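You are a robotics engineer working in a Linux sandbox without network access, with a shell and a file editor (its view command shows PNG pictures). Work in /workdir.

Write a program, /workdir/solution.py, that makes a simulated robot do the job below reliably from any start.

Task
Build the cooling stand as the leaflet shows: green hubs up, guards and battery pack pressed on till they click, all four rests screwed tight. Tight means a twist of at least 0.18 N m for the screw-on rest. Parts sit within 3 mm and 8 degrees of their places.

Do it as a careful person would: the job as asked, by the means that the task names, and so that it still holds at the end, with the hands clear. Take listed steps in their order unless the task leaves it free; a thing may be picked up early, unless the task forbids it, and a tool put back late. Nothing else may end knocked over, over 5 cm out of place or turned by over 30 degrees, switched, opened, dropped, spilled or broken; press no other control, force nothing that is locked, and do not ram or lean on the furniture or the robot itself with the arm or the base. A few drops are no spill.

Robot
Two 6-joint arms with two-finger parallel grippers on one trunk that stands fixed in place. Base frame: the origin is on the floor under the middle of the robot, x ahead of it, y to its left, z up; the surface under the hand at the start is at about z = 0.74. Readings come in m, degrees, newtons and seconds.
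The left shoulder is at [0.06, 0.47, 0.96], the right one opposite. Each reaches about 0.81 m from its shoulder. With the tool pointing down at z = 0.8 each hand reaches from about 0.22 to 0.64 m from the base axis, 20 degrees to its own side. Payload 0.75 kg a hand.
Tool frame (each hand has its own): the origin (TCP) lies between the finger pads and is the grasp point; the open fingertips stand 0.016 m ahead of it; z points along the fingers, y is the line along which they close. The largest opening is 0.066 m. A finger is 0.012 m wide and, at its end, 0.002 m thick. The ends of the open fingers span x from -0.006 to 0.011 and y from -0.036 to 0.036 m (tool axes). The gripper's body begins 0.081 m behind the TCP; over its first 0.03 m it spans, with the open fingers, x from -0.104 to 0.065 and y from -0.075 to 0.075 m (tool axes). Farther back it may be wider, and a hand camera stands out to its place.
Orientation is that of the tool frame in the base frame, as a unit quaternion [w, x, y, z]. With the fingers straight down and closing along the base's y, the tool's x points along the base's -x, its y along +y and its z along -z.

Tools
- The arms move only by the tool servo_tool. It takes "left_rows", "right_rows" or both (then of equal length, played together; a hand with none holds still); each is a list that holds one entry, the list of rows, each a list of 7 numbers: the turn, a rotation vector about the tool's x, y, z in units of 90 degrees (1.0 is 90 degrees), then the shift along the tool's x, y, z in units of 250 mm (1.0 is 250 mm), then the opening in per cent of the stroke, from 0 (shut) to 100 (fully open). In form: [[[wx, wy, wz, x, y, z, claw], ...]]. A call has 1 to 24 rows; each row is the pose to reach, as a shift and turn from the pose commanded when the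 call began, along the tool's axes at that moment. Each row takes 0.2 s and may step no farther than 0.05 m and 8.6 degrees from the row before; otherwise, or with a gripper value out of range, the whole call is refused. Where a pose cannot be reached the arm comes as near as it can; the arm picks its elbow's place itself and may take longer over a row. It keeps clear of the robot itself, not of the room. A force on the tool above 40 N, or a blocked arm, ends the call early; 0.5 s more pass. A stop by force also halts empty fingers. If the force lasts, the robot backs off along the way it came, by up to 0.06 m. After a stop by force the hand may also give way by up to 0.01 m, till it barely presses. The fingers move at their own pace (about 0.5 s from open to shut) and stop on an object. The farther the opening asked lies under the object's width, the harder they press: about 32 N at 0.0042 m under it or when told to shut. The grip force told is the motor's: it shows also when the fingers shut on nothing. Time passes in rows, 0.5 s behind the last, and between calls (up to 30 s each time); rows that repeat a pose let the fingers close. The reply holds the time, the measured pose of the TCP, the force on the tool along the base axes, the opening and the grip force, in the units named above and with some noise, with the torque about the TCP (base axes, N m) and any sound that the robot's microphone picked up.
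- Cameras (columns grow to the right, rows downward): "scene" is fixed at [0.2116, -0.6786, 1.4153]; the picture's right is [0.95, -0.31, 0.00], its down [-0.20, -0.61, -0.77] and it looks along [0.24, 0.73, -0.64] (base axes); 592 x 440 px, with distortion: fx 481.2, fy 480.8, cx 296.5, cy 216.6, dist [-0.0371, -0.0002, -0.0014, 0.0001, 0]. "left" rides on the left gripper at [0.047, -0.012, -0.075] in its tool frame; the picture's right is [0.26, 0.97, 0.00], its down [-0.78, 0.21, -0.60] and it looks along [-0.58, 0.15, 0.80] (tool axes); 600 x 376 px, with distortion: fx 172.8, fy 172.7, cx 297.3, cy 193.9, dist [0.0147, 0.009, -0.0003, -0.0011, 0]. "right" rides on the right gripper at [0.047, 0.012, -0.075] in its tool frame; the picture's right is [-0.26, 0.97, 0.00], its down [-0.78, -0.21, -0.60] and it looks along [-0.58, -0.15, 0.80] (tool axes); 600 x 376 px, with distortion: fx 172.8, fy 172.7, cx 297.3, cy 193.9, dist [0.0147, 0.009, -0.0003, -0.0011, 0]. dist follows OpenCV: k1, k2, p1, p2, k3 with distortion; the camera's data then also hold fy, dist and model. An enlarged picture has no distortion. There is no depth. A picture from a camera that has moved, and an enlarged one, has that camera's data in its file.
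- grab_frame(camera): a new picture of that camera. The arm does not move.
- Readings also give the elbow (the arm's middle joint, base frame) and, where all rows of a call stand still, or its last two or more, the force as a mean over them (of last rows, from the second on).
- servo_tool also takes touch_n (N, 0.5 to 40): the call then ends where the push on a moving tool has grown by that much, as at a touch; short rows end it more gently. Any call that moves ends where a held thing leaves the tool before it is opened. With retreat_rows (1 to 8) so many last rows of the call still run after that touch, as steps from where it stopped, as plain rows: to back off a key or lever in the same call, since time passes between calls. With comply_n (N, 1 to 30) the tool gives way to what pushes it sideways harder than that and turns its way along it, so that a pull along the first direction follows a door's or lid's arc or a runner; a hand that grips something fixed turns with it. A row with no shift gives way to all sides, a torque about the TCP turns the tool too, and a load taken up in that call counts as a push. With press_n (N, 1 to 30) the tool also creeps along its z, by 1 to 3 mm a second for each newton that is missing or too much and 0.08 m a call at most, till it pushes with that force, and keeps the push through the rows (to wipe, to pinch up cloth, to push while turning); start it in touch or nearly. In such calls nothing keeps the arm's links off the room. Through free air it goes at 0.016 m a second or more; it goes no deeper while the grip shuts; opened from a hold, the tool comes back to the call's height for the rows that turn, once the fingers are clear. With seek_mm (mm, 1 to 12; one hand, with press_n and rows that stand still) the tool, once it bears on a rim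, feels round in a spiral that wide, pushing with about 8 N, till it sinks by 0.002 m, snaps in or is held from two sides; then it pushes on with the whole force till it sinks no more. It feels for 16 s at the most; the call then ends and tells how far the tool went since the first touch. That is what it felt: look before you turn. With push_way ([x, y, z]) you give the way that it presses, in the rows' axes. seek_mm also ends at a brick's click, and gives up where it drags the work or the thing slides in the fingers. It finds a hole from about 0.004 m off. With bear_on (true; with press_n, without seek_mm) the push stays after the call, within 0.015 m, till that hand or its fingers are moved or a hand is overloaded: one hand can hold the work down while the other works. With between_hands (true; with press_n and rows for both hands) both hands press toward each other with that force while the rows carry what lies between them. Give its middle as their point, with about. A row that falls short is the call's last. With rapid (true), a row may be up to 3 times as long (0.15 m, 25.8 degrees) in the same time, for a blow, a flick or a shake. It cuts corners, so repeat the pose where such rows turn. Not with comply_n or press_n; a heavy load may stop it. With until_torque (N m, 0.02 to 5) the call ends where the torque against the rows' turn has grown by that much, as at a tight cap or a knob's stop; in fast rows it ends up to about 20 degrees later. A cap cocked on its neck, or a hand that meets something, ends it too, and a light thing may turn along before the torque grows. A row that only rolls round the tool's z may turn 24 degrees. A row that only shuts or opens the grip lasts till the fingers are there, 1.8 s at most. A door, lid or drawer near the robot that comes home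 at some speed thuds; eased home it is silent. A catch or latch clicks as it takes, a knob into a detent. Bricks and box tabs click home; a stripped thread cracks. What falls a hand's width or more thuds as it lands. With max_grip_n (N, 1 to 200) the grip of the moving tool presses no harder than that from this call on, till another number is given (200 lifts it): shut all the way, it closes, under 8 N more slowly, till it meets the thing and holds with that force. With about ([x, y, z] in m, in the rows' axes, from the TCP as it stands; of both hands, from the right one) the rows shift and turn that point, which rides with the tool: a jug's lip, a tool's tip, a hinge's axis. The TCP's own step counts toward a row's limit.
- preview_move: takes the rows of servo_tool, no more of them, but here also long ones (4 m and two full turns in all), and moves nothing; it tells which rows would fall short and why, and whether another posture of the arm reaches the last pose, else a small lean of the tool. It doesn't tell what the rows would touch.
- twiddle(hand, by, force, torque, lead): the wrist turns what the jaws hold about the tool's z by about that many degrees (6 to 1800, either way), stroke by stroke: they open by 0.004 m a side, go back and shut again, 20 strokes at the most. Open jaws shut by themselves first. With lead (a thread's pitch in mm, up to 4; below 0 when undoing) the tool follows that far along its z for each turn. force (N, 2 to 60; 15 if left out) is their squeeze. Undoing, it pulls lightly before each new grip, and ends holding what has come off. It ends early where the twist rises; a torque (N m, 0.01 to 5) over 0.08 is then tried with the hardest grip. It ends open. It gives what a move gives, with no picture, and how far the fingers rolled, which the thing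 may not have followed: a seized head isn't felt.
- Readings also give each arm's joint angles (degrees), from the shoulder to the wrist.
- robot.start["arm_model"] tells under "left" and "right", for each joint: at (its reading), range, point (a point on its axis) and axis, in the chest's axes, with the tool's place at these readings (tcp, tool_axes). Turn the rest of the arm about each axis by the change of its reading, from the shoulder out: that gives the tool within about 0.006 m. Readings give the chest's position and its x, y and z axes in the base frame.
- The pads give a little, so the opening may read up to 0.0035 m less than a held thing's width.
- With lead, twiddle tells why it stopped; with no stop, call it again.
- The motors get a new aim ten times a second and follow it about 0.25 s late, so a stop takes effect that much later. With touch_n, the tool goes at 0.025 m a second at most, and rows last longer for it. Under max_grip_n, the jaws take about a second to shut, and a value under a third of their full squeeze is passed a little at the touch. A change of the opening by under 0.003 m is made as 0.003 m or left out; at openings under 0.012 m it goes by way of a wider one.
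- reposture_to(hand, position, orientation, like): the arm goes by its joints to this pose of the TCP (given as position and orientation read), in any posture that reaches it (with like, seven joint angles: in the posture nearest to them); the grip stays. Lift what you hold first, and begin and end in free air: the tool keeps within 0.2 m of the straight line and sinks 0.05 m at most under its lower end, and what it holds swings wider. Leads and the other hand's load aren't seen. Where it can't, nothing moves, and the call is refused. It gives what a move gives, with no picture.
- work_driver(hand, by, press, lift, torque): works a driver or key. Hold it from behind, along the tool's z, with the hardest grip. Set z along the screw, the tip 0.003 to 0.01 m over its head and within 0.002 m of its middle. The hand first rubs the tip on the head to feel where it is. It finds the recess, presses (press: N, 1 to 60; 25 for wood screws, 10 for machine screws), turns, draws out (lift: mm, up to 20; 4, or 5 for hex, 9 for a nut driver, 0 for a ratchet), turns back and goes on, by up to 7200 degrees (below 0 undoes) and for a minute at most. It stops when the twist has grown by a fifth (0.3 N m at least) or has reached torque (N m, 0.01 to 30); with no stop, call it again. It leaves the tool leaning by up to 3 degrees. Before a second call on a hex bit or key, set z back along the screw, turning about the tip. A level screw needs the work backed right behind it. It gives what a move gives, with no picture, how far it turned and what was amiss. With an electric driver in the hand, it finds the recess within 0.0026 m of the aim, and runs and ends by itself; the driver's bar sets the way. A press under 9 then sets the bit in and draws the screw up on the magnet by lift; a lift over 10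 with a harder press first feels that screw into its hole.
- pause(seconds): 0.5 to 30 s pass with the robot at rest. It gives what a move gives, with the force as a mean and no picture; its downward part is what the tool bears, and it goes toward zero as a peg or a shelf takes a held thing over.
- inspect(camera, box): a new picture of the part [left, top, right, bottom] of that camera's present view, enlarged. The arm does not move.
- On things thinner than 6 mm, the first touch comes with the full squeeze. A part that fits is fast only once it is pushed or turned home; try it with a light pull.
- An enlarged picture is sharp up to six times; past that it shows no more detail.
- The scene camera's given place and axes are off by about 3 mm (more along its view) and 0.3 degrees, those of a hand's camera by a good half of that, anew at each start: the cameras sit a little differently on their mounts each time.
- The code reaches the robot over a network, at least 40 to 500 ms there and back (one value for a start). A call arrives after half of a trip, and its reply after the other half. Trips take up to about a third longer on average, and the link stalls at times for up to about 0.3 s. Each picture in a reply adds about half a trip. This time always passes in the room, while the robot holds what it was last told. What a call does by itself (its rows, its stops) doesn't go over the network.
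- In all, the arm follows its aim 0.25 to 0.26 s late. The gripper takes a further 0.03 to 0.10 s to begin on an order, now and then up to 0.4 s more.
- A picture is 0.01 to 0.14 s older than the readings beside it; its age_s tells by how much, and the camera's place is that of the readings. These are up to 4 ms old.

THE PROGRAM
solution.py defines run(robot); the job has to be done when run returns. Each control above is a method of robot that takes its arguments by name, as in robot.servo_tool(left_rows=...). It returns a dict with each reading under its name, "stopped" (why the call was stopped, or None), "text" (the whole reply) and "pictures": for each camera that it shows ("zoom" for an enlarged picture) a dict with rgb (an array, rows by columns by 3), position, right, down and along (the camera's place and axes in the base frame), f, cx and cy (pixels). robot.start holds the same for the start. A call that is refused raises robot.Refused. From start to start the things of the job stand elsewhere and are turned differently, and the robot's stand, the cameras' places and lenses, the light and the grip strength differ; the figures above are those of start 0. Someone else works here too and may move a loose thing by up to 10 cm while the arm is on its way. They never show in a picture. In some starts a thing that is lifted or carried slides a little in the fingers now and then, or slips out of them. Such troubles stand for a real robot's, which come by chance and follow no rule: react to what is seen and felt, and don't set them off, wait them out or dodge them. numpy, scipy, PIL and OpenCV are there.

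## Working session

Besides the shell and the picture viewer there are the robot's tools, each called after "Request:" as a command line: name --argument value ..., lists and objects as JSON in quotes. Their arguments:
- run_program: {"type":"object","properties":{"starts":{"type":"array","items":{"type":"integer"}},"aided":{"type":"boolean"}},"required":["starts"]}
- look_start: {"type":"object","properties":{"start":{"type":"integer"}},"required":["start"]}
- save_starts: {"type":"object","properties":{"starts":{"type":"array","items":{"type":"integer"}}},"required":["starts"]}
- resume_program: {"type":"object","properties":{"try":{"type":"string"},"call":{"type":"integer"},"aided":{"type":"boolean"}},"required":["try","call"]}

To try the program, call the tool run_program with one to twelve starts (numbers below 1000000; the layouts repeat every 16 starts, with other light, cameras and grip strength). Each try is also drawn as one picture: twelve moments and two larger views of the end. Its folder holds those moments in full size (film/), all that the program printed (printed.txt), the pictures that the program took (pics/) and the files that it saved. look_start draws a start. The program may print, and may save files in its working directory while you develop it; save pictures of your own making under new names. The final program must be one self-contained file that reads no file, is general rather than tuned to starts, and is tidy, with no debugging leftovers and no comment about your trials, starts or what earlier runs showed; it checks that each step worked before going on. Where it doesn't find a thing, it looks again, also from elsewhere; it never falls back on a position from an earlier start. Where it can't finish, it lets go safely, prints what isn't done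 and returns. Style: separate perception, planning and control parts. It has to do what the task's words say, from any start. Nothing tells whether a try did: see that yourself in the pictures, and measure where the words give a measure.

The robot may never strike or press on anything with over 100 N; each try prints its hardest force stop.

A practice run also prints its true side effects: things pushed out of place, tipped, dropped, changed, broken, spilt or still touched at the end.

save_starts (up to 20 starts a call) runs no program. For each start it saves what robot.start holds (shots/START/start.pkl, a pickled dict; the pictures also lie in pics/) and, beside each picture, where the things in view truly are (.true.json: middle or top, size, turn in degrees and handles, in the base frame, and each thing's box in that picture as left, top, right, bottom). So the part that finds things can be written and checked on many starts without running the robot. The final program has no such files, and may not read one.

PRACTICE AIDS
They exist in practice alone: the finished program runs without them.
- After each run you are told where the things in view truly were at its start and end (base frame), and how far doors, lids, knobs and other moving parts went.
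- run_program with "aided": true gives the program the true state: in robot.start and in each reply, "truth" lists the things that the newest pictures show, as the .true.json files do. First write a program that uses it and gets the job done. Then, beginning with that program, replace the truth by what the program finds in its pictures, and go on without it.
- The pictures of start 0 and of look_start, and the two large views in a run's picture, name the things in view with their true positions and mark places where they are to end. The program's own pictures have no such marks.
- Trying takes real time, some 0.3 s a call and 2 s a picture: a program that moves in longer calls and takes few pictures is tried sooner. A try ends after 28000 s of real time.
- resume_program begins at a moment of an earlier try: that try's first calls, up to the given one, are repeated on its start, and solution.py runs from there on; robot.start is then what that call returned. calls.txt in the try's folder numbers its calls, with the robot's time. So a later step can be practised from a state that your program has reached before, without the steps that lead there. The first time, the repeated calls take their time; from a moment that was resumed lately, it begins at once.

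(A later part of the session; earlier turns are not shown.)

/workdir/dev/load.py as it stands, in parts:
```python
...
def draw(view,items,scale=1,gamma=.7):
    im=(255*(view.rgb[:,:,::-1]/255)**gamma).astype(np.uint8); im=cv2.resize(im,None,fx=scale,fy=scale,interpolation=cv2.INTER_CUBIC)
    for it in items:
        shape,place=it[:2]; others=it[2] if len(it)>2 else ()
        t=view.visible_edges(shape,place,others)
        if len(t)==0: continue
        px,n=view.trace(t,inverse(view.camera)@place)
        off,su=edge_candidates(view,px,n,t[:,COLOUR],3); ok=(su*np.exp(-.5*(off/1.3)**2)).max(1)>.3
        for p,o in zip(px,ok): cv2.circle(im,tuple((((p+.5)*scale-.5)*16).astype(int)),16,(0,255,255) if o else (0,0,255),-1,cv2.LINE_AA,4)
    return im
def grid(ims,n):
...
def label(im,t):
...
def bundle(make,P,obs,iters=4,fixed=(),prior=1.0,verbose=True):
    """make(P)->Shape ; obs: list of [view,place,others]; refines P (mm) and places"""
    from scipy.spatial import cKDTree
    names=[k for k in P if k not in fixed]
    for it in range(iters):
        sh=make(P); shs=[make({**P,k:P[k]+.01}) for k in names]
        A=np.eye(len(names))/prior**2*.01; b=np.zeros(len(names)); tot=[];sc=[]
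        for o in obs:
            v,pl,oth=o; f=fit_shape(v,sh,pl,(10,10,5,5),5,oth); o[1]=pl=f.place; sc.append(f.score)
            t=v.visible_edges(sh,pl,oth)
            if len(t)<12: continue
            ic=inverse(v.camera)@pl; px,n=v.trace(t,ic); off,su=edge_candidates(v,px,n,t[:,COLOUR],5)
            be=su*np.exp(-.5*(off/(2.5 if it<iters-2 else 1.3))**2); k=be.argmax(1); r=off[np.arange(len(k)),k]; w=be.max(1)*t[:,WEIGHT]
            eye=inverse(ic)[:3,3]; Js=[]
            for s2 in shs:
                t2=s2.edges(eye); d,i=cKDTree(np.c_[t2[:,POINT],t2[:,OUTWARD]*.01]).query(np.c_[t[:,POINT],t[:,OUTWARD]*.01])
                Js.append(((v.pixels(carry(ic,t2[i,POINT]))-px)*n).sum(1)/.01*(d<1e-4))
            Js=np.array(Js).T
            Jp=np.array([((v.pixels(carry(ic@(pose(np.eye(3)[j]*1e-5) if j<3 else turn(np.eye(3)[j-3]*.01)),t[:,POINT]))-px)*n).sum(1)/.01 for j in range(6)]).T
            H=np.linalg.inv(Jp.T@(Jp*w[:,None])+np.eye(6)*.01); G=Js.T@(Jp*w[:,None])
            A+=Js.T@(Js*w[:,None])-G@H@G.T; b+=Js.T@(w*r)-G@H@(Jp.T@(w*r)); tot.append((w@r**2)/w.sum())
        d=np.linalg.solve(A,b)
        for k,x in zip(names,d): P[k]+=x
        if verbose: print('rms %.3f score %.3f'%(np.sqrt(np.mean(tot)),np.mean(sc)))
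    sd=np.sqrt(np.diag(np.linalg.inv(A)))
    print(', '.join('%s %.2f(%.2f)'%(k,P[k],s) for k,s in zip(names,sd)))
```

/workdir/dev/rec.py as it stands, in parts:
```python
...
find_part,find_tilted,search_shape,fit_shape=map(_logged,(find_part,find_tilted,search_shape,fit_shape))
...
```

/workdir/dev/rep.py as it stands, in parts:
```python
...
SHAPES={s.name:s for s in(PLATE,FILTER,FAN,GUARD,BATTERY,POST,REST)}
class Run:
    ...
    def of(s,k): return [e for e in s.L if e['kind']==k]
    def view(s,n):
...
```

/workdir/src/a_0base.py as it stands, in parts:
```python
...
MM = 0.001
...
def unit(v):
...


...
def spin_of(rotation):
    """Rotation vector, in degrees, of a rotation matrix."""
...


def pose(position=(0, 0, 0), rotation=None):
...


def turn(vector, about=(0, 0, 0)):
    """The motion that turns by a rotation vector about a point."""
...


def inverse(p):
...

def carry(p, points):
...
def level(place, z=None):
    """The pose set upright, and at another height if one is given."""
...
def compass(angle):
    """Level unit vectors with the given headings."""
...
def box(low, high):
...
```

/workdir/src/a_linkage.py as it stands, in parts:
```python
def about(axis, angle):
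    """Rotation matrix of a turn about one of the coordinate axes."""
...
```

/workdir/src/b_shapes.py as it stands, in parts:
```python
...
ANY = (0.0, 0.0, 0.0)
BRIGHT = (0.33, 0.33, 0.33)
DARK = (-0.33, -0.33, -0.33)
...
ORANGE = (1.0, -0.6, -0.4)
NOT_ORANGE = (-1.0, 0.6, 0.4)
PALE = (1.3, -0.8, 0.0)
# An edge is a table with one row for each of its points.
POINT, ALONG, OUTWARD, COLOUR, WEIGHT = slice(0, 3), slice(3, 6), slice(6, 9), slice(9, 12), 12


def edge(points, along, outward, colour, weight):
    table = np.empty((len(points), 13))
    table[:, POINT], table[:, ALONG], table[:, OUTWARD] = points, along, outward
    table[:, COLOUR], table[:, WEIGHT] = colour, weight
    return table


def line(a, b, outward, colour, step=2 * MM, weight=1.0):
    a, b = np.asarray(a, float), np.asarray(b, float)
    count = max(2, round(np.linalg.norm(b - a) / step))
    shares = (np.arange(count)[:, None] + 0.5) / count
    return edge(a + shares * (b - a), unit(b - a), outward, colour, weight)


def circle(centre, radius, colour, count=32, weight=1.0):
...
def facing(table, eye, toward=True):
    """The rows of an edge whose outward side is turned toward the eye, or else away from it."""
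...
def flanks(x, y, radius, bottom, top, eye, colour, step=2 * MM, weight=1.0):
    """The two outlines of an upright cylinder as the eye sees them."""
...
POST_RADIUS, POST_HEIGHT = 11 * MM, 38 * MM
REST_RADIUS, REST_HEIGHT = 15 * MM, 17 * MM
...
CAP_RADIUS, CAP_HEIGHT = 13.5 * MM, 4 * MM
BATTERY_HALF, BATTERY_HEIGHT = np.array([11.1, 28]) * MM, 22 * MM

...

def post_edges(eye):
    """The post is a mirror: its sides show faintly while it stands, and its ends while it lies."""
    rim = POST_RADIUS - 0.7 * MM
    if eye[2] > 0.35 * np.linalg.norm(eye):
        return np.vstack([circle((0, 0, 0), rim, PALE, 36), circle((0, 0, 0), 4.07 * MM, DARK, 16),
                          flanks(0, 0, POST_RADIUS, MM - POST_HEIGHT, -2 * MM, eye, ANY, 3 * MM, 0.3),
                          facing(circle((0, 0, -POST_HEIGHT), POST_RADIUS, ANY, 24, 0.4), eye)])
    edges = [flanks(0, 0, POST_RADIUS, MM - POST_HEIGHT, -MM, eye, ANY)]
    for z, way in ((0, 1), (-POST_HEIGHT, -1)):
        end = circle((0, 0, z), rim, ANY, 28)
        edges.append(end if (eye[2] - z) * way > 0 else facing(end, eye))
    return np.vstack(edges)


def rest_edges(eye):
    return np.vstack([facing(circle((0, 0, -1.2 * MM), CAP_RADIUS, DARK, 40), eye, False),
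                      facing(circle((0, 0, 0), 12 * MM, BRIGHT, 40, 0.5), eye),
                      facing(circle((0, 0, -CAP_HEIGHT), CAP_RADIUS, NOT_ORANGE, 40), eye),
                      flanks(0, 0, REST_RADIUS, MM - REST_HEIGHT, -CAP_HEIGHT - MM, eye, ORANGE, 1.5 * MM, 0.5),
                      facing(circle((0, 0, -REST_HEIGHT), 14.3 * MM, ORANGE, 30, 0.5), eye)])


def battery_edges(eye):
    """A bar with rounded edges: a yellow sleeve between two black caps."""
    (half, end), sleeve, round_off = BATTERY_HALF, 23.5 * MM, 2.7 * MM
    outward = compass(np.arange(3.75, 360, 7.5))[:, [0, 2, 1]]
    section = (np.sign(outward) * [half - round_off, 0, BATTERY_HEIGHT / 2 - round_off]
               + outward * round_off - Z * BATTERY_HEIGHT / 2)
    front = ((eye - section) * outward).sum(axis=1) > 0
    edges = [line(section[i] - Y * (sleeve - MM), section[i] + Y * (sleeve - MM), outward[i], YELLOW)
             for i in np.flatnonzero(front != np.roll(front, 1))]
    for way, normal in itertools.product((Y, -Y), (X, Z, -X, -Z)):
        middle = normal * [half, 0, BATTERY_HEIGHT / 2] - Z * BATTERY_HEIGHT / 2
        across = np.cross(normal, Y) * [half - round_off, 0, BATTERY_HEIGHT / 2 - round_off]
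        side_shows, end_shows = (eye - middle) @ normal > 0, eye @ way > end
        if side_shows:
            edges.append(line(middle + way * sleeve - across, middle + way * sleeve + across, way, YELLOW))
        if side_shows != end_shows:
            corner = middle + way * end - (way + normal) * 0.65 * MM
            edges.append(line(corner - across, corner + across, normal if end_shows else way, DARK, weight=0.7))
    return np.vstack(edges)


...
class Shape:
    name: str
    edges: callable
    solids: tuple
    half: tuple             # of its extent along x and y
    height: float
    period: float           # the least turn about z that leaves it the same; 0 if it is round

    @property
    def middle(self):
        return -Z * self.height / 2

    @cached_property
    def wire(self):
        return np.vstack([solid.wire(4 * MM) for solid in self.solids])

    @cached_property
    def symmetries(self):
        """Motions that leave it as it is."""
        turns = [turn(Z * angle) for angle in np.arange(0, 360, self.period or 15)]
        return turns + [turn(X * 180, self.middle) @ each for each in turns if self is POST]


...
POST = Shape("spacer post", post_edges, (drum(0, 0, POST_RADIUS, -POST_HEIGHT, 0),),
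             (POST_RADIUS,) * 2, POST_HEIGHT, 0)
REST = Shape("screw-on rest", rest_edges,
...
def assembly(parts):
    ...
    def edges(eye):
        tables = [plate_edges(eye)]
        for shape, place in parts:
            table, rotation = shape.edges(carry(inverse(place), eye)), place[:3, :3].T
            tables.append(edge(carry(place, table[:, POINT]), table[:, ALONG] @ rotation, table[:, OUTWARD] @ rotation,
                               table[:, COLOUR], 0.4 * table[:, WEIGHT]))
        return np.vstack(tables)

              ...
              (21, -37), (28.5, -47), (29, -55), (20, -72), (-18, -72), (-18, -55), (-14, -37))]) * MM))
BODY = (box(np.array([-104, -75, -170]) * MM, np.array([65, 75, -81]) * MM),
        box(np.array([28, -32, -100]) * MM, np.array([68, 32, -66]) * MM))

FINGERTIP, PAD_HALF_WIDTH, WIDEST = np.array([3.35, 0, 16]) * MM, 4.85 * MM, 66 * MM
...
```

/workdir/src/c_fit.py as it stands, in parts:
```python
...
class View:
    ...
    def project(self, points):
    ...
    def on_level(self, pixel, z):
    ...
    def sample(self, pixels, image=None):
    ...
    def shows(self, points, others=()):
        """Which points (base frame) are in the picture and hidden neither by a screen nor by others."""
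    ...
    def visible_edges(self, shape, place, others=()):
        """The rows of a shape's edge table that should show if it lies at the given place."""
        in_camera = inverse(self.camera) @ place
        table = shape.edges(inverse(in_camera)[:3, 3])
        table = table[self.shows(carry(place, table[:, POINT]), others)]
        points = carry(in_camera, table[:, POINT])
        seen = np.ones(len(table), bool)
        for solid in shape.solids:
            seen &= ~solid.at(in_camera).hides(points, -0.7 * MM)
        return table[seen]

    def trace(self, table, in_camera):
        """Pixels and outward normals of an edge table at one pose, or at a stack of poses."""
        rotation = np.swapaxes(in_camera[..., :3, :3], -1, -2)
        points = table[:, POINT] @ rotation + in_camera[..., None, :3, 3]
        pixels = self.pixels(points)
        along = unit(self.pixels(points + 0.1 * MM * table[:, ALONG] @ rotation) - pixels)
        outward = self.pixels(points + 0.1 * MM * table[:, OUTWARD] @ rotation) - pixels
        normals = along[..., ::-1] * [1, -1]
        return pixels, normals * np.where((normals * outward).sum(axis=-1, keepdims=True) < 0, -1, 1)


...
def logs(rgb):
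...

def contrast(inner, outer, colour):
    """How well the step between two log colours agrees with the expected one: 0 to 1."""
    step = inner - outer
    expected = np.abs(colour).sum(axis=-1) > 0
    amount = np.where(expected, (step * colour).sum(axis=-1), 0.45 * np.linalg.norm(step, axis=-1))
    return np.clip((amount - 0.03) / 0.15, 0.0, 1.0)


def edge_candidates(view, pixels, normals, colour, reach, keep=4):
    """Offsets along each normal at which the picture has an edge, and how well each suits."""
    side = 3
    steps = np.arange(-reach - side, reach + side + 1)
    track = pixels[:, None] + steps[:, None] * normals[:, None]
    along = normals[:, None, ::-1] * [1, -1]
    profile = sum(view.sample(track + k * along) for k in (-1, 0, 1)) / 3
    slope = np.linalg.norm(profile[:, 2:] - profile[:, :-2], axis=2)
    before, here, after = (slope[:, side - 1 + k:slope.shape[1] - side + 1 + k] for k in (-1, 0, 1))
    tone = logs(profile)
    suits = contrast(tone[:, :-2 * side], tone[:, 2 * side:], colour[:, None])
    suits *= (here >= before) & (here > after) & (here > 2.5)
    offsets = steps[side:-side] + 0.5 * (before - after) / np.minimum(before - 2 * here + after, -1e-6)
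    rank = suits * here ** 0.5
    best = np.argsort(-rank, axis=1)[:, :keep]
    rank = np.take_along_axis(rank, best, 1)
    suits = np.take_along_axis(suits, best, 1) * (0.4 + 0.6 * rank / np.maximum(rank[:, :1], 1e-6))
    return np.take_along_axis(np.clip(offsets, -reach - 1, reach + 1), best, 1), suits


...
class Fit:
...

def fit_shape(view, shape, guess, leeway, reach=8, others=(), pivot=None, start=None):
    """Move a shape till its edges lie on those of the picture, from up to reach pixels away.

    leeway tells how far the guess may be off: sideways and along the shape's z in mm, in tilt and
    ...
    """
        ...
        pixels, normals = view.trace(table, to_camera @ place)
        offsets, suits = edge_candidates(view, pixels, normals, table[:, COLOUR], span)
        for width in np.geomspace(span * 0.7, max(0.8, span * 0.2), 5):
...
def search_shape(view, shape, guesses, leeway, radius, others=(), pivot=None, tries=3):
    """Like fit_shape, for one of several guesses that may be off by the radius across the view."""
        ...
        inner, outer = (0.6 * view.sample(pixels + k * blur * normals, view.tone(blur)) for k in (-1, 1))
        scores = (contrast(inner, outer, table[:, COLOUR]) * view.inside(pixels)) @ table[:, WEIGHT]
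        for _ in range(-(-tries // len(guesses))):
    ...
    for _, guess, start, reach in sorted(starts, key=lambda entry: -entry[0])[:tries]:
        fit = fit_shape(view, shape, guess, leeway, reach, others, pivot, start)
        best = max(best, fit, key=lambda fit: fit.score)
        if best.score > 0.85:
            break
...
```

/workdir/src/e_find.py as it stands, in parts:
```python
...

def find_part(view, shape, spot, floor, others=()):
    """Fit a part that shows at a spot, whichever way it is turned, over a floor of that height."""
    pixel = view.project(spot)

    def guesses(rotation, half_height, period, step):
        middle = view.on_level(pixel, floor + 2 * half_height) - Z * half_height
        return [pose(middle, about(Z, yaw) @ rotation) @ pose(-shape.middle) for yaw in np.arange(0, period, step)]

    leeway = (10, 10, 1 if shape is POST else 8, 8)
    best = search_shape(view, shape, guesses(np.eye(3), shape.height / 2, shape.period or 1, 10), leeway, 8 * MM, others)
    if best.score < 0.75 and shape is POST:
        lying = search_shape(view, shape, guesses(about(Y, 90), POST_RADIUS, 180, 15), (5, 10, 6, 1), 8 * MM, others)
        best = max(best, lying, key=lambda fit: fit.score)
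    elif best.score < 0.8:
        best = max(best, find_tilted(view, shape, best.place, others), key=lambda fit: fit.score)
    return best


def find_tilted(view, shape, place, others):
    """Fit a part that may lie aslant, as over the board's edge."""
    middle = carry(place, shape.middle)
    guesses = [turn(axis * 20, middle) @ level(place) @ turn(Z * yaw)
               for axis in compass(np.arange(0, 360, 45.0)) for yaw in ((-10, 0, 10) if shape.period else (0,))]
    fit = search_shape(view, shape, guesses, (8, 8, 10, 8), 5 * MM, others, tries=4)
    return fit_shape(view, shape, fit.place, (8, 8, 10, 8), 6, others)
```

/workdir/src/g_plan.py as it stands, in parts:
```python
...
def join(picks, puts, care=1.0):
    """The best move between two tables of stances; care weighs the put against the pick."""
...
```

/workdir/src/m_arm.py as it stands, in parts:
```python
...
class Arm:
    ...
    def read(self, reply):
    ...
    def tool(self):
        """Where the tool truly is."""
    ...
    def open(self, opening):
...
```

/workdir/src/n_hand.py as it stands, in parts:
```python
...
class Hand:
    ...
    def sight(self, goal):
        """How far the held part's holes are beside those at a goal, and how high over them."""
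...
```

```bash
cd /workdir; rm -rf src_old2; cp -r src src_old2; python3 - <<'E'
import re
def sub(path, old, new, count=1):
    s=open(path).read(); assert old in s, (path, old[:60]); open(path,'w').write(s.replace(old,new,count))
B='src/b_shapes.py'
sub(B,'''POINT, ALONG, OUTWARD, COLOUR, WEIGHT = slice(0, 3), slice(3, 6), slice(6, 9), slice(9, 12), 12''',
'''POINT, ALONG, OUTWARD, COLOUR, WEIGHT, GAIN = slice(0, 3), slice(3, 6), slice(6, 9), slice(9, 12), 12, 13''')
sub(B,'''def edge(points, along, outward, colour, weight):
    table = np.empty((len(points), 13))
    table[:, POINT], table[:, ALONG], table[:, OUTWARD] = points, along, outward
    table[:, COLOUR], table[:, WEIGHT] = colour, weight
    return table
''','''def edge(points, along, outward, colour, weight):
    table = np.ones((len(points), 14))
    table[:, POINT], table[:, ALONG], table[:, OUTWARD] = points, along, outward
    table[:, COLOUR], table[:, WEIGHT] = colour, weight
    return table


def faint(*tables):
    """Edges for which half the usual contrast will do."""
    table = np.vstack(tables)
    table[:, GAIN] = 2
    return table
''')
s=open(B).read()
a=s.index('def post_edges'); b=s.index('def rest_edges')
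s=s[:a]+'''def post_edges(eye):
    """The post is a mirror, so that each of its faces may look like what is round it."""
    rim = POST_RADIUS - 0.7 * MM
    if eye[2] > 0.35 * np.linalg.norm(eye):
        return faint(circle((0, 0, 0), rim, PALE, 18), circle((0, 0, 0), rim, ANY, 19),
                     circle((0, 0, 0), 4.07 * MM, DARK, 16, 0.6), circle((0, 0, -0.8 * MM), 3.3 * MM, DARK, 16, 0.6),
                     flanks(0, 0, POST_RADIUS, MM - POST_HEIGHT, -2 * MM, eye, ANY, 3 * MM, 0.5),
                     facing(circle((0, 0, -POST_HEIGHT), POST_RADIUS, ANY, 24, 0.4), eye))
    edges = [flanks(0, 0, POST_RADIUS, MM - POST_HEIGHT, -MM, eye, ANY)]
    for z, way in ((0, 1), (-POST_HEIGHT, -1)):
        end = circle((0, 0, z), rim, ANY, 28)
        edges.append(end if (eye[2] - z) * way > 0 else facing(end, eye))
    return faint(*edges)


'''+s[b:]
open(B,'w').write(s)
sub(B,"facing(circle((0, 0, -CAP_HEIGHT), CAP_RADIUS, NOT_ORANGE, 40), eye),","facing(circle((0, 0, -CAP_HEIGHT - 0.4 * MM), CAP_RADIUS, NOT_ORANGE, 40), eye),")
sub(B,"facing(circle((0, 0, -REST_HEIGHT), 14.3 * MM, ORANGE, 30, 0.5), eye)])","facing(circle((0, 0, -REST_HEIGHT), 14.5 * MM, ORANGE, 30, 0.5), eye)])")
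sub(B,"np.array([11.1, 28]) * MM, 22 * MM","np.array([11, 28]) * MM, 21 * MM")
sub(B,"BATTERY_HALF, 23.5 * MM, 2.7 * MM","BATTERY_HALF, 23.9 * MM, 1.2 * MM")
sub(B,"across = np.cross(normal, Y) * [half - round_off, 0, BATTERY_HEIGHT / 2 - round_off]","across = np.cross(normal, Y) * 8.3 * MM")
sub(B,"(way + normal) * 0.65 * MM","(way + normal) * 0.35 * MM")
sub(B,"normal if end_shows else way, DARK, weight=0.7))","normal if end_shows else way, ANY, weight=0.5))")
sub(B,'''            table, rotation = shape.edges(carry(inverse(place), eye)), place[:3, :3].T
            tables.append(edge(carry(place, table[:, POINT]), table[:, ALONG] @ rotation, table[:, OUTWARD] @ rotation,
                               table[:, COLOUR], 0.4 * table[:, WEIGHT]))
''','''            table = shape.edges(carry(inverse(place), eye))
            for columns in (POINT, ALONG, OUTWARD):
                table[:, columns] = table[:, columns] @ place[:3, :3].T
            table[:, POINT] += place[:3, 3]
            table[:, WEIGHT] *= 0.4
            tables.append(table)
''')
sub(B,'''BODY = (box(np.array([-104, -75, -170]) * MM, np.array([65, 75, -81]) * MM),
        box(np.array([28, -32, -100]) * MM, np.array([68, 32, -66]) * MM))
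''','''# The gripper's rail, the bracket on its one side and the hand's camera on the other.
BODY = tuple(box(np.multiply(low, MM), np.multiply(high, MM)) for low, high in (
    ((-40, -75, -190), (40, 75, -81)), ((-108, -28, -170), (-40, 28, -81)), ((28, -32, -100), (68, 32, -66))))
''')
C='src/c_fit.py'
sub(C,'''def contrast(inner, outer, colour):
    """How well the step between two log colours agrees with the expected one: 0 to 1."""
    step = inner - outer
    expected = np.abs(colour).sum(axis=-1) > 0
    amount = np.where(expected, (step * colour).sum(axis=-1), 0.45 * np.linalg.norm(step, axis=-1))
    return np.clip((amount - 0.03) / 0.15, 0.0, 1.0)


def edge_candidates(view, pixels, normals, colour, reach, keep=4):''','''def contrast(inner, outer, table):
    """How well the step between two log colours agrees with the one an edge table expects: 0 to 1."""
    step, colour = inner - outer, table[..., COLOUR]
    expected = np.abs(colour).sum(axis=-1) > 0
    amount = np.where(expected, (step * colour).sum(axis=-1), 0.45 * np.linalg.norm(step, axis=-1))
    return np.clip((amount * table[..., GAIN] - 0.03) / 0.15, 0.0, 1.0)


def edge_candidates(view, pixels, normals, table, reach, keep=4):''')
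sub(C,"colour[:, None])","table[:, None])")
sub(C,"edge_candidates(view, pixels, normals, table[:, COLOUR], span)","edge_candidates(view, pixels, normals, table, span)")
sub(C,"contrast(inner, outer, table[:, COLOUR])","contrast(inner, outer, table)")
E
sed -i 's/edge_candidates(view,px,n,t\[:,COLOUR\],3)/edge_candidates(view,px,n,t,3)/; s/edge_candidates(v,px,n,t\[:,COLOUR\],5)/edge_candidates(v,px,n,t,5)/; s|im=(255\*(view.rgb\[:,:,::-1\]/255)\*\*gamma).astype|im=(255*np.clip(view.rgb[:,:,::-1]/255,0,1)**gamma).astype|' dev/load.py
cd dev; cat > regs.py <<'E'
"""replay find_part calls of one shape; show them sorted by the new score"""
from rep import *
import time
S=SHAPES[sys.argv[1]]; res=[]; t=time.time()
for d in sorted(glob.glob('../runs/'+sys.argv[2])):
    r=Run(os.path.basename(d))
    for e in r.of('fit'):
        if e['fn']=='find_part' and e['shape']==S.name:
            v=r.view(e['n']); spot,floor=e['args'][:2]; f=find_part(v,S,spot,floor)
            res.append((f.score,e['score'],os.path.basename(d)[9:],e['n'],f,v))
res.sort(key=lambda x:x[0]); print(len(res),time.time()-t, np.histogram([x[0] for x in res],np.arange(0,1.05,.1))[0])
lo,hi=float(sys.argv[3]),float(sys.argv[4]); sel=[x for x in res if lo<x[0]<hi][:40]
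cv2.imwrite('../pics/m.png',grid([label(cv2.resize(draw(v,[(S,f.place)])[:,112:488],(225,225),interpolation=cv2.INTER_AREA),'%s %d %.2f(%.2f)/%d'%(run,n,sc,old,f.count)) for sc,old,run,n,f,v in sel],8))
E
python3 regs.py "spacer post" '02[67]_*' .3 .86
```

```text
104 6.842236757278442 [ 0  3  7  5  7  8 10  5 31 28]
```

View /workdir/pics/m.png

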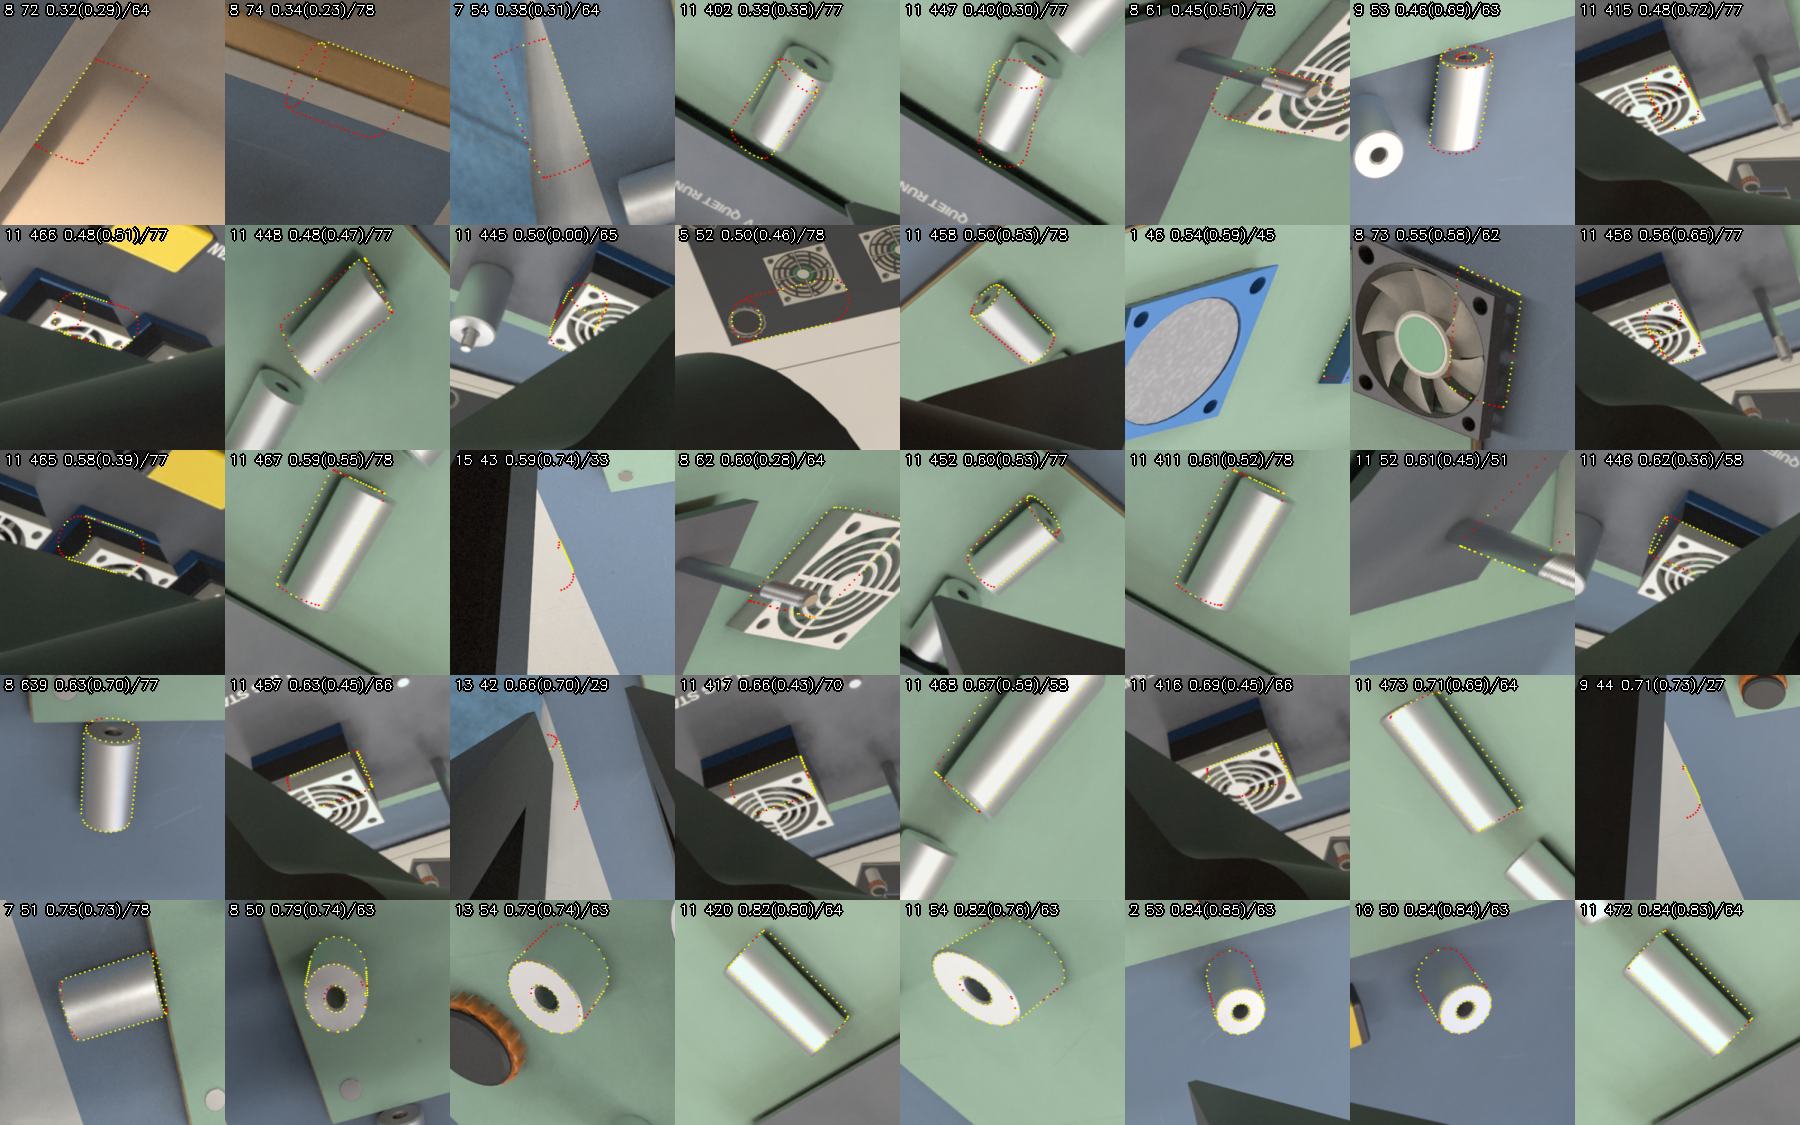

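```bash
cd /workdir/dev; python3 -c "
from rep import *
ims=[]
for run,ns in (('027_start11',(402,448,467,420,452)),('027_start9',(53,533,539)),('027_start8',(630,639,641,656)),('027_start7',(51,423,421))):
    r=Run(run)
    for n in ns:
        if n not in r.looks: continue
        v=r.view(n); ims.append(label(cv2.resize(draw(v,[])[:,112:488],(360,360),interpolation=cv2.INTER_AREA),run[9:]+' %d'%n))
cv2.imwrite('../pics/m.png',grid(ims,5))"
```

```text
(no output)
```

View /workdir/pics/m.png

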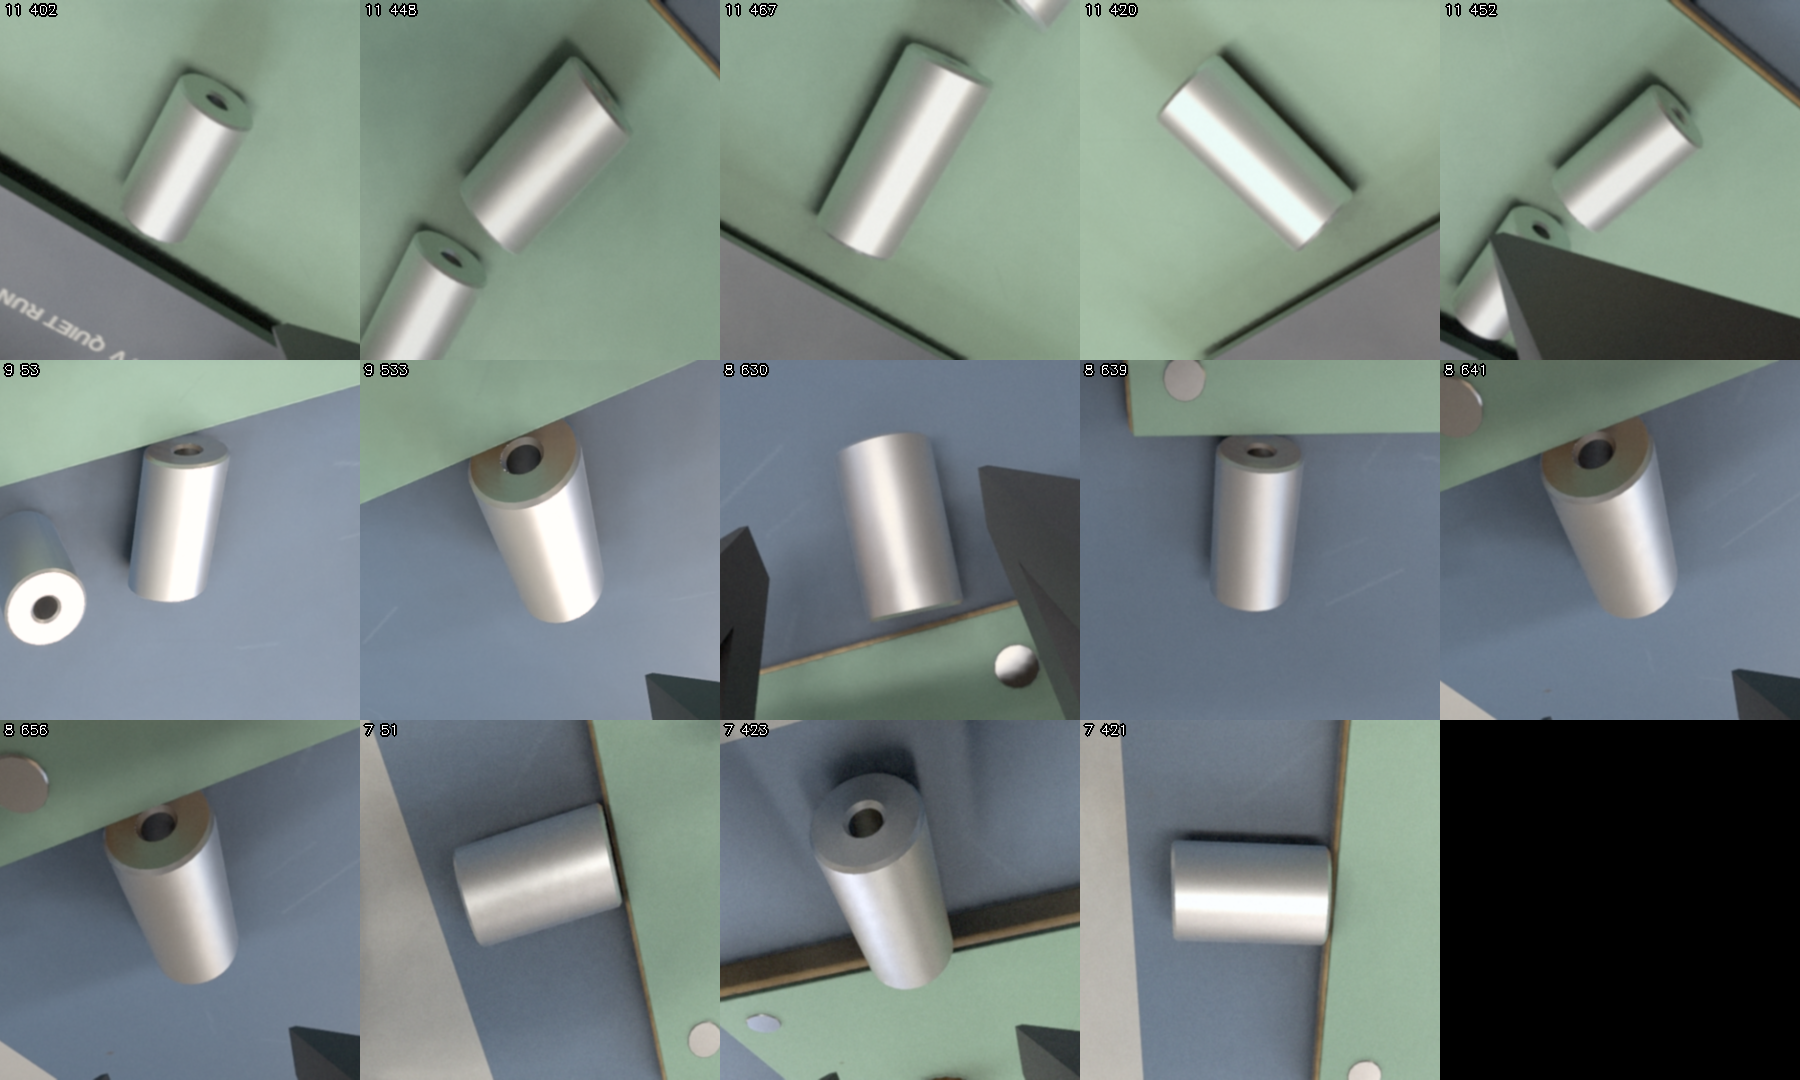

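```bash
cd /workdir; python3 - <<'E'
def sub(path, old, new, count=1):
    s=open(path).read(); assert old in s, (path, old[:60]); open(path,'w').write(s.replace(old,new,count))
B='src/b_shapes.py'
s=open(B).read()
a=s.index('def post_edges'); b=s.index('def rest_edges')
s=s[:a]+'''def bore(z, way):
    """The bevelled mouth of a post's bore, in an end that faces that way along z."""
    return np.vstack([circle((0, 0, z), 4.07 * MM, DARK, 16, 0.6),
                      circle((0, 0, z - way * 0.8 * MM), 3.3 * MM, DARK, 16, 0.6)])


def post_edges(eye):
    """The post is a mirror, so that each of its faces may look like what is round it."""
    rim = POST_RADIUS - 0.7 * MM
    sides = flanks(0, 0, POST_RADIUS, MM - POST_HEIGHT, -2 * MM, eye, ANY, 3 * MM, 0.5)
    foot = facing(circle((0, 0, -POST_HEIGHT), POST_RADIUS, ANY, 24, 0.4), eye)
    if eye[2] > 0.2 * np.linalg.norm(eye):
        return faint(sides, foot, circle((0, 0, 0), rim, PALE, 18), circle((0, 0, 0), rim, ANY, 19), bore(0, 1))
    return faint(sides, foot, facing(circle((0, 0, 0), rim, ANY, 36), eye))


def lying_post_edges(eye, up):
    """A lying post has a bright streak from end to end, where it mirrors the room and not the table."""
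    edges = [faint(flanks(0, 0, POST_RADIUS, MM - POST_HEIGHT, -MM, eye, ANY, 3 * MM, 0.5))]
    for z, way in ((0, 1), (-POST_HEIGHT, -1)):
        arc, to_eye = circle((0, 0, z - way * 0.5 * MM), POST_RADIUS - 0.2 * MM, BRIGHT, 72), unit(eye - Z * z)
        shown = arc[:, OUTWARD] @ to_eye
        arc = arc[(shown > 0.2) & ((2 * shown[:, None] * arc[:, OUTWARD] - to_eye) @ up > 0.35)]
        arc[:, OUTWARD] = Z * way
        edges += [arc] + [bore(z, way)] * bool(to_eye[2] * way > 0.3)
    return np.vstack(edges)


'''+s[b:]
open(B,'w').write(s)
sub(B,'''    period: float           # the least turn about z that leaves it the same; 0 if it is round
''','''    period: float           # the least turn about z that leaves it the same; 0 if it is round
    lying_edges: callable = None

    def edges_seen(self, eye, up):
        return self.lying_edges(eye, up) if self.lying_edges and abs(up[2]) < 0.5 else self.edges(eye)
''')
sub(B,"(POST_RADIUS,) * 2, POST_HEIGHT, 0)","(POST_RADIUS,) * 2, POST_HEIGHT, 0, lying_post_edges)")
sub('src/c_fit.py',"table = shape.edges(inverse(in_camera)[:3, 3])","table = shape.edges_seen(inverse(in_camera)[:3, 3], place[2, :3])")
sub('src/e_find.py',"(5, 10, 6, 1), 8 * MM, others)","(5, 10, 6, 1), 8 * MM, others, tries=6)")
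E
cd dev; python3 regs.py "spacer post" '02[67]_*' .35 .9
```

```text
104 7.868326187133789 [ 0  3  4  7  4  5  5 10 36 30]
```

View /workdir/pics/m.png

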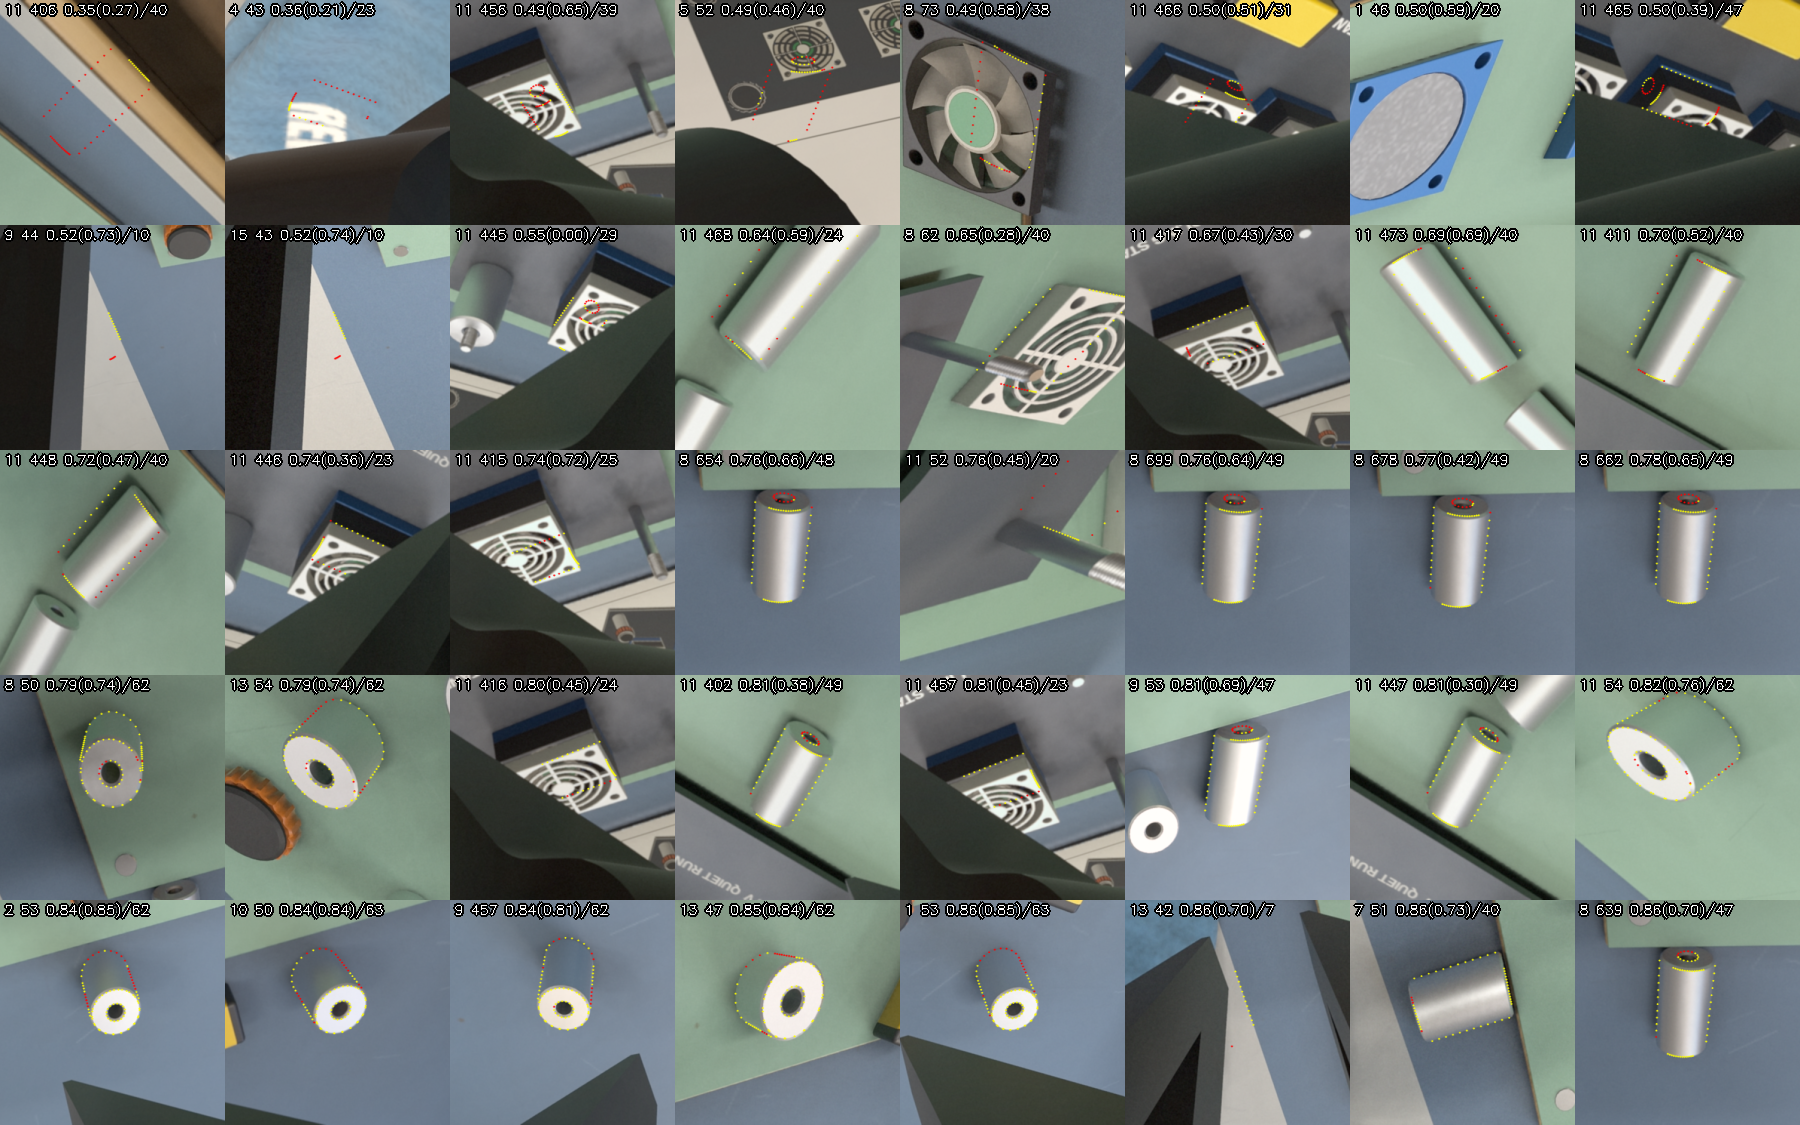

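```bash
cd /workdir; python3 - <<'E'
def sub(path, old, new, count=1):
    s=open(path).read(); assert old in s, (path, old[:60]); open(path,'w').write(s.replace(old,new,count))
sub('src/b_shapes.py',"edges = [faint(flanks(0, 0, POST_RADIUS, MM - POST_HEIGHT, -MM, eye, ANY, 3 * MM, 0.5))]","edges = [faint(flanks(0, 0, POST_RADIUS, MM - POST_HEIGHT, -MM, eye, BRIGHT, 3 * MM, 0.5))]")
C='src/c_fit.py'
sub(C,'''    def trace(self, table, in_camera):''','''    def share_shown(self, shape, place, others=()):
        """How much of a shape's edges is in plain sight."""
        table = shape.edges_seen(carry(inverse(place), self.camera[:3, 3]), place[2, :3])
        return np.average(self.shows(carry(place, table[:, POINT]), others), weights=table[:, WEIGHT])

    def trace(self, table, in_camera):''')
sub(C,'''def fit_shape(view, shape, guess''','''def best_of(*fits):
    return max(fits, key=lambda fit: fit.score)


def fit_shape(view, shape, guess''')
sub(C,'''        fit = fit_shape(view, shape, guess, leeway, reach, others, pivot, start)
        best = max(best, fit, key=lambda fit: fit.score)
''','''        best = best_of(best, fit_shape(view, shape, guess, leeway, reach, others, pivot, start))
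''')
F='src/e_find.py'
s=open(F).read(); a=s.index('def find_part')
s=s[:a]+'''def find_part(view, shape, spot, floor, others=()):
    """Fit a part that shows at a spot, whichever way it is turned, over a floor of that height."""
    pixel = view.project(spot)

    def search(rotation, half_height, yaws, leeway, tries):
        middle = view.on_level(pixel, floor + 2 * half_height) - Z * half_height
        guesses = [pose(middle, about(Z, yaw) @ rotation) @ pose(-shape.middle) for yaw in yaws]
        return search_shape(view, shape, guesses, leeway, 8 * MM, others, tries=tries)

    best = search(np.eye(3), shape.height / 2, np.arange(0, shape.period or 1, 10),
                  (10, 10, 1 if shape is POST else 8, 8), 3)
    if best.score < 0.8 and shape is POST:
        lying = search(about(Y, 90), POST_RADIUS, range(0, 180, 15), (5, 10, 6, 1), 6)
        if view.share_shown(POST, lying.place, others) > 0.85 and has_streak(view, lying.place):
            best = best_of(best, lying)
    elif best.score < 0.8:
        best = best_of(best, find_tilted(view, shape, best.place, others))
    return best if view.share_shown(shape, best.place, others) > 0.6 else Fit(best.place)


def has_streak(view, place):
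    """Whether the picture is even along the back of a post that lies there."""
    back = unit(Z + unit(view.camera[:3, 3] - place[:3, 3])) @ place[:3, :3]
    points = np.outer(np.linspace(0.12, 0.88, 30), -Z * POST_HEIGHT) + unit(back * (1, 1, 0)) * POST_RADIUS
    tone = logs(view.sample(view.project(carry(place, points))[None])[0])
    return np.ptp(tone, axis=0).max() < 0.4


def find_tilted(view, shape, place, others):
    """Fit a part that may lie aslant, as over the board's edge."""
    middle = carry(place, shape.middle)
    guesses = [turn(axis * 20, middle) @ level(place) @ turn(Z * yaw)
               for axis in compass(np.arange(0, 360, 45.0)) for yaw in ((-10, 0, 10) if shape.period else (0,))]
    fit = search_shape(view, shape, guesses, (8, 8, 10, 8), 5 * MM, others, tries=4)
    return fit_shape(view, shape, fit.place, (8, 8, 10, 8), 6, others)


def find_held(view, shape, place, tool, trust):
    """Fit a part that should lie in the fingers as before, but may have slid down or been turned.

    trust is the score with which it was seen so before. Against a poor background a fit is apt
    to stray, so the old place stands unless the picture clearly speaks against it.
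    """
    closing, pinch = tool[:3, 1], carry(tool, FINGERTIP * (1, 0, 0.7))
    slid = [pose(unit(closing * closing[2] - Z) * way * MM) @ place for way in (-3, 2, 4, 6, 8, 10, 12, 14)]
    turned = [turn(closing * angle, pinch) @ place for angle in (-24, -16, -8, 8, 16, 24)]
    leeway = (1.5, 1.5, 0.7 if shape is POST else 1.5, 2)
    best = fit_shape(view, shape, place, leeway, 6)
    for guesses, good, gain in ((slid, 0.8, 0.1), (turned, 0.5, 0.2)):
        if best.score < good:
            other = best_of(*(fit_shape(view, shape, guess, leeway, 6) for guess in guesses))
            best = other if other.score > best.score + gain else best
    same = fit_shape(view, shape, place, (0.02,) * 4, 3)
    if best.score > trust or best.score > same.score + 0.2:
        return best
    return Fit(place, max(same.score, min(trust, 2 * same.score)), same.count)
'''
open(F,'w').write(s)
E
cd dev; cat > inhand2.py <<'E'
from rep import *
import collections
for d in sorted(glob.glob('../runs/'+sys.argv[1])):
    r=Run(os.path.basename(d)); held=False; hist=[]; out=[]
    for e in r.L:
        if e['kind']=='plan': shape=e['shape']; held=False
        if e['kind']=='picked': held=True; hist.append({})
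        if e['kind'] in('setback','press'): held=False
        if e['kind']=='fit' and held and e['shape']==shape and e['fn']=='search_shape' and e['args'][0]==(2,2,1 if shape==POST.name else 2,3): hist[-1][e['n']]=e
    lows=[]
    for h in hist:
        if not h: continue
        ns=list(h); S=SHAPES[h[ns[0]]['shape']]; G=inverse(r.looks[ns[0]]['tool'])@h[ns[0]]['place']; trust=0; G0=None; txt=[]
        for n in ns[:16]:
            T=r.looks[n]['tool']; f=find_held(r.view(n),S,T@G,T,trust); trust=f.score; G1=inverse(T)@f.place
            if G0 is None: G0=G1
            dv=(carry(G1,S.middle)-carry(G0,S.middle))/MM; da=spin_of(G1@inverse(G0))[1]; G=G1; lows.append((round(f.score,2),S.name[-4:]))
            if np.linalg.norm(dv)>.9 or abs(da)>2: txt.append('%d:%s/%.0f/%.2f'%(n,','.join('%.1f'%x for x in dv),da,f.score)); G0=G1
        if txt: out.append(S.name[-4:]+' '+' '.join(txt[:3]))
    print(os.path.basename(d)[9:],sorted(lows)[:2],' | '.join(out))
E
python3 inhand2.py '02[67]_*'; python3 regs.py "spacer post" '02[67]_*' .4 .84
```

```text
2 [(0.61, 'pack'), (0.63, 'pack')] rest 1118:0.9,-0.1,-0.3/-0/0.70
1 [(0.43, 'pack'), (0.43, 'pack')] lter 153:-0.2,-0.2,1.0/0/0.93 | fan 237:-2.5,0.0,3.8/1/0.66 | pack 378:0.8,-0.2,-0.4/15/0.56 | pack 475:-0.2,-0.0,0.3/3/0.50 479:0.1,-0.2,0.3/2/0.55 485:0.3,-0.0,0.8/3/0.44
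10 [(0.64, 'pack'), (0.64, 'pack')] lter 145:2.1,0.0,2.7/2/0.87 | fan 210:-0.4,0.1,9.7/-1/0.88 | pack 371:-0.6,0.2,1.0/-1/0.77 | pack 469:-1.5,-0.0,-1.0/1/0.80
11 [(0.68, 'uard'), (0.71, 'uard')] fan 189:-1.8,-0.0,4.5/0/0.77 | uard 289:0.1,0.0,3.3/-1/0.68 | pack 328:0.1,-0.1,1.3/0/0.86
12 [(0.67, 'uard'), (0.75, 'fan')] lter 121:1.2,0.0,3.1/-0/0.96 | pack 311:0.2,0.2,1.0/0/0.91
13 [(0.63, 'rest'), (0.63, 'rest')] fan 185:0.2,0.0,4.5/0/0.78 | fan 208:-0.4,-0.1,2.5/0/0.78 210:-1.9,-0.0,4.1/0/0.82 | uard 235:0.1,-0.0,4.2/0/0.90 | post 362:0.4,-0.0,0.9/0/0.97 | post 393:-0.8,-0.2,0.9/1/0.87
15 [(0.9, 'lter'), (0.9, 'lter')] 
4 [(0.69, 'uard'), (0.76, 'rest')] 
5 [(0.7, 'rest'), (0.7, 'rest')] 
6 [(0.66, 'pack'), (0.69, 'post')] fan 219:-0.1,0.1,6.3/2/0.88
7 [(0.76, 'fan'), (0.76, 'uard')] 
8 [(0.74, 'pack'), (0.77, 'pack')] fan 189:-0.7,-0.1,2.8/-1/0.85 | uard 308:-2.1,-0.0,2.8/-1/0.96 | pack 452:0.3,-0.1,-0.5/3/0.77 454:0.0,0.1,-0.0/3/0.74 | pack 537:0.5,-0.2,-0.9/2/0.82
9 [(0.8, 'fan'), (0.8, 'fan')] uard 290:0.2,-0.0,-0.4/3/0.95 | uard 353:-0.6,0.1,2.3/-0/0.94
104 7.626819133758545 [10  3  9  8  4  0  0  8 37 25]
```

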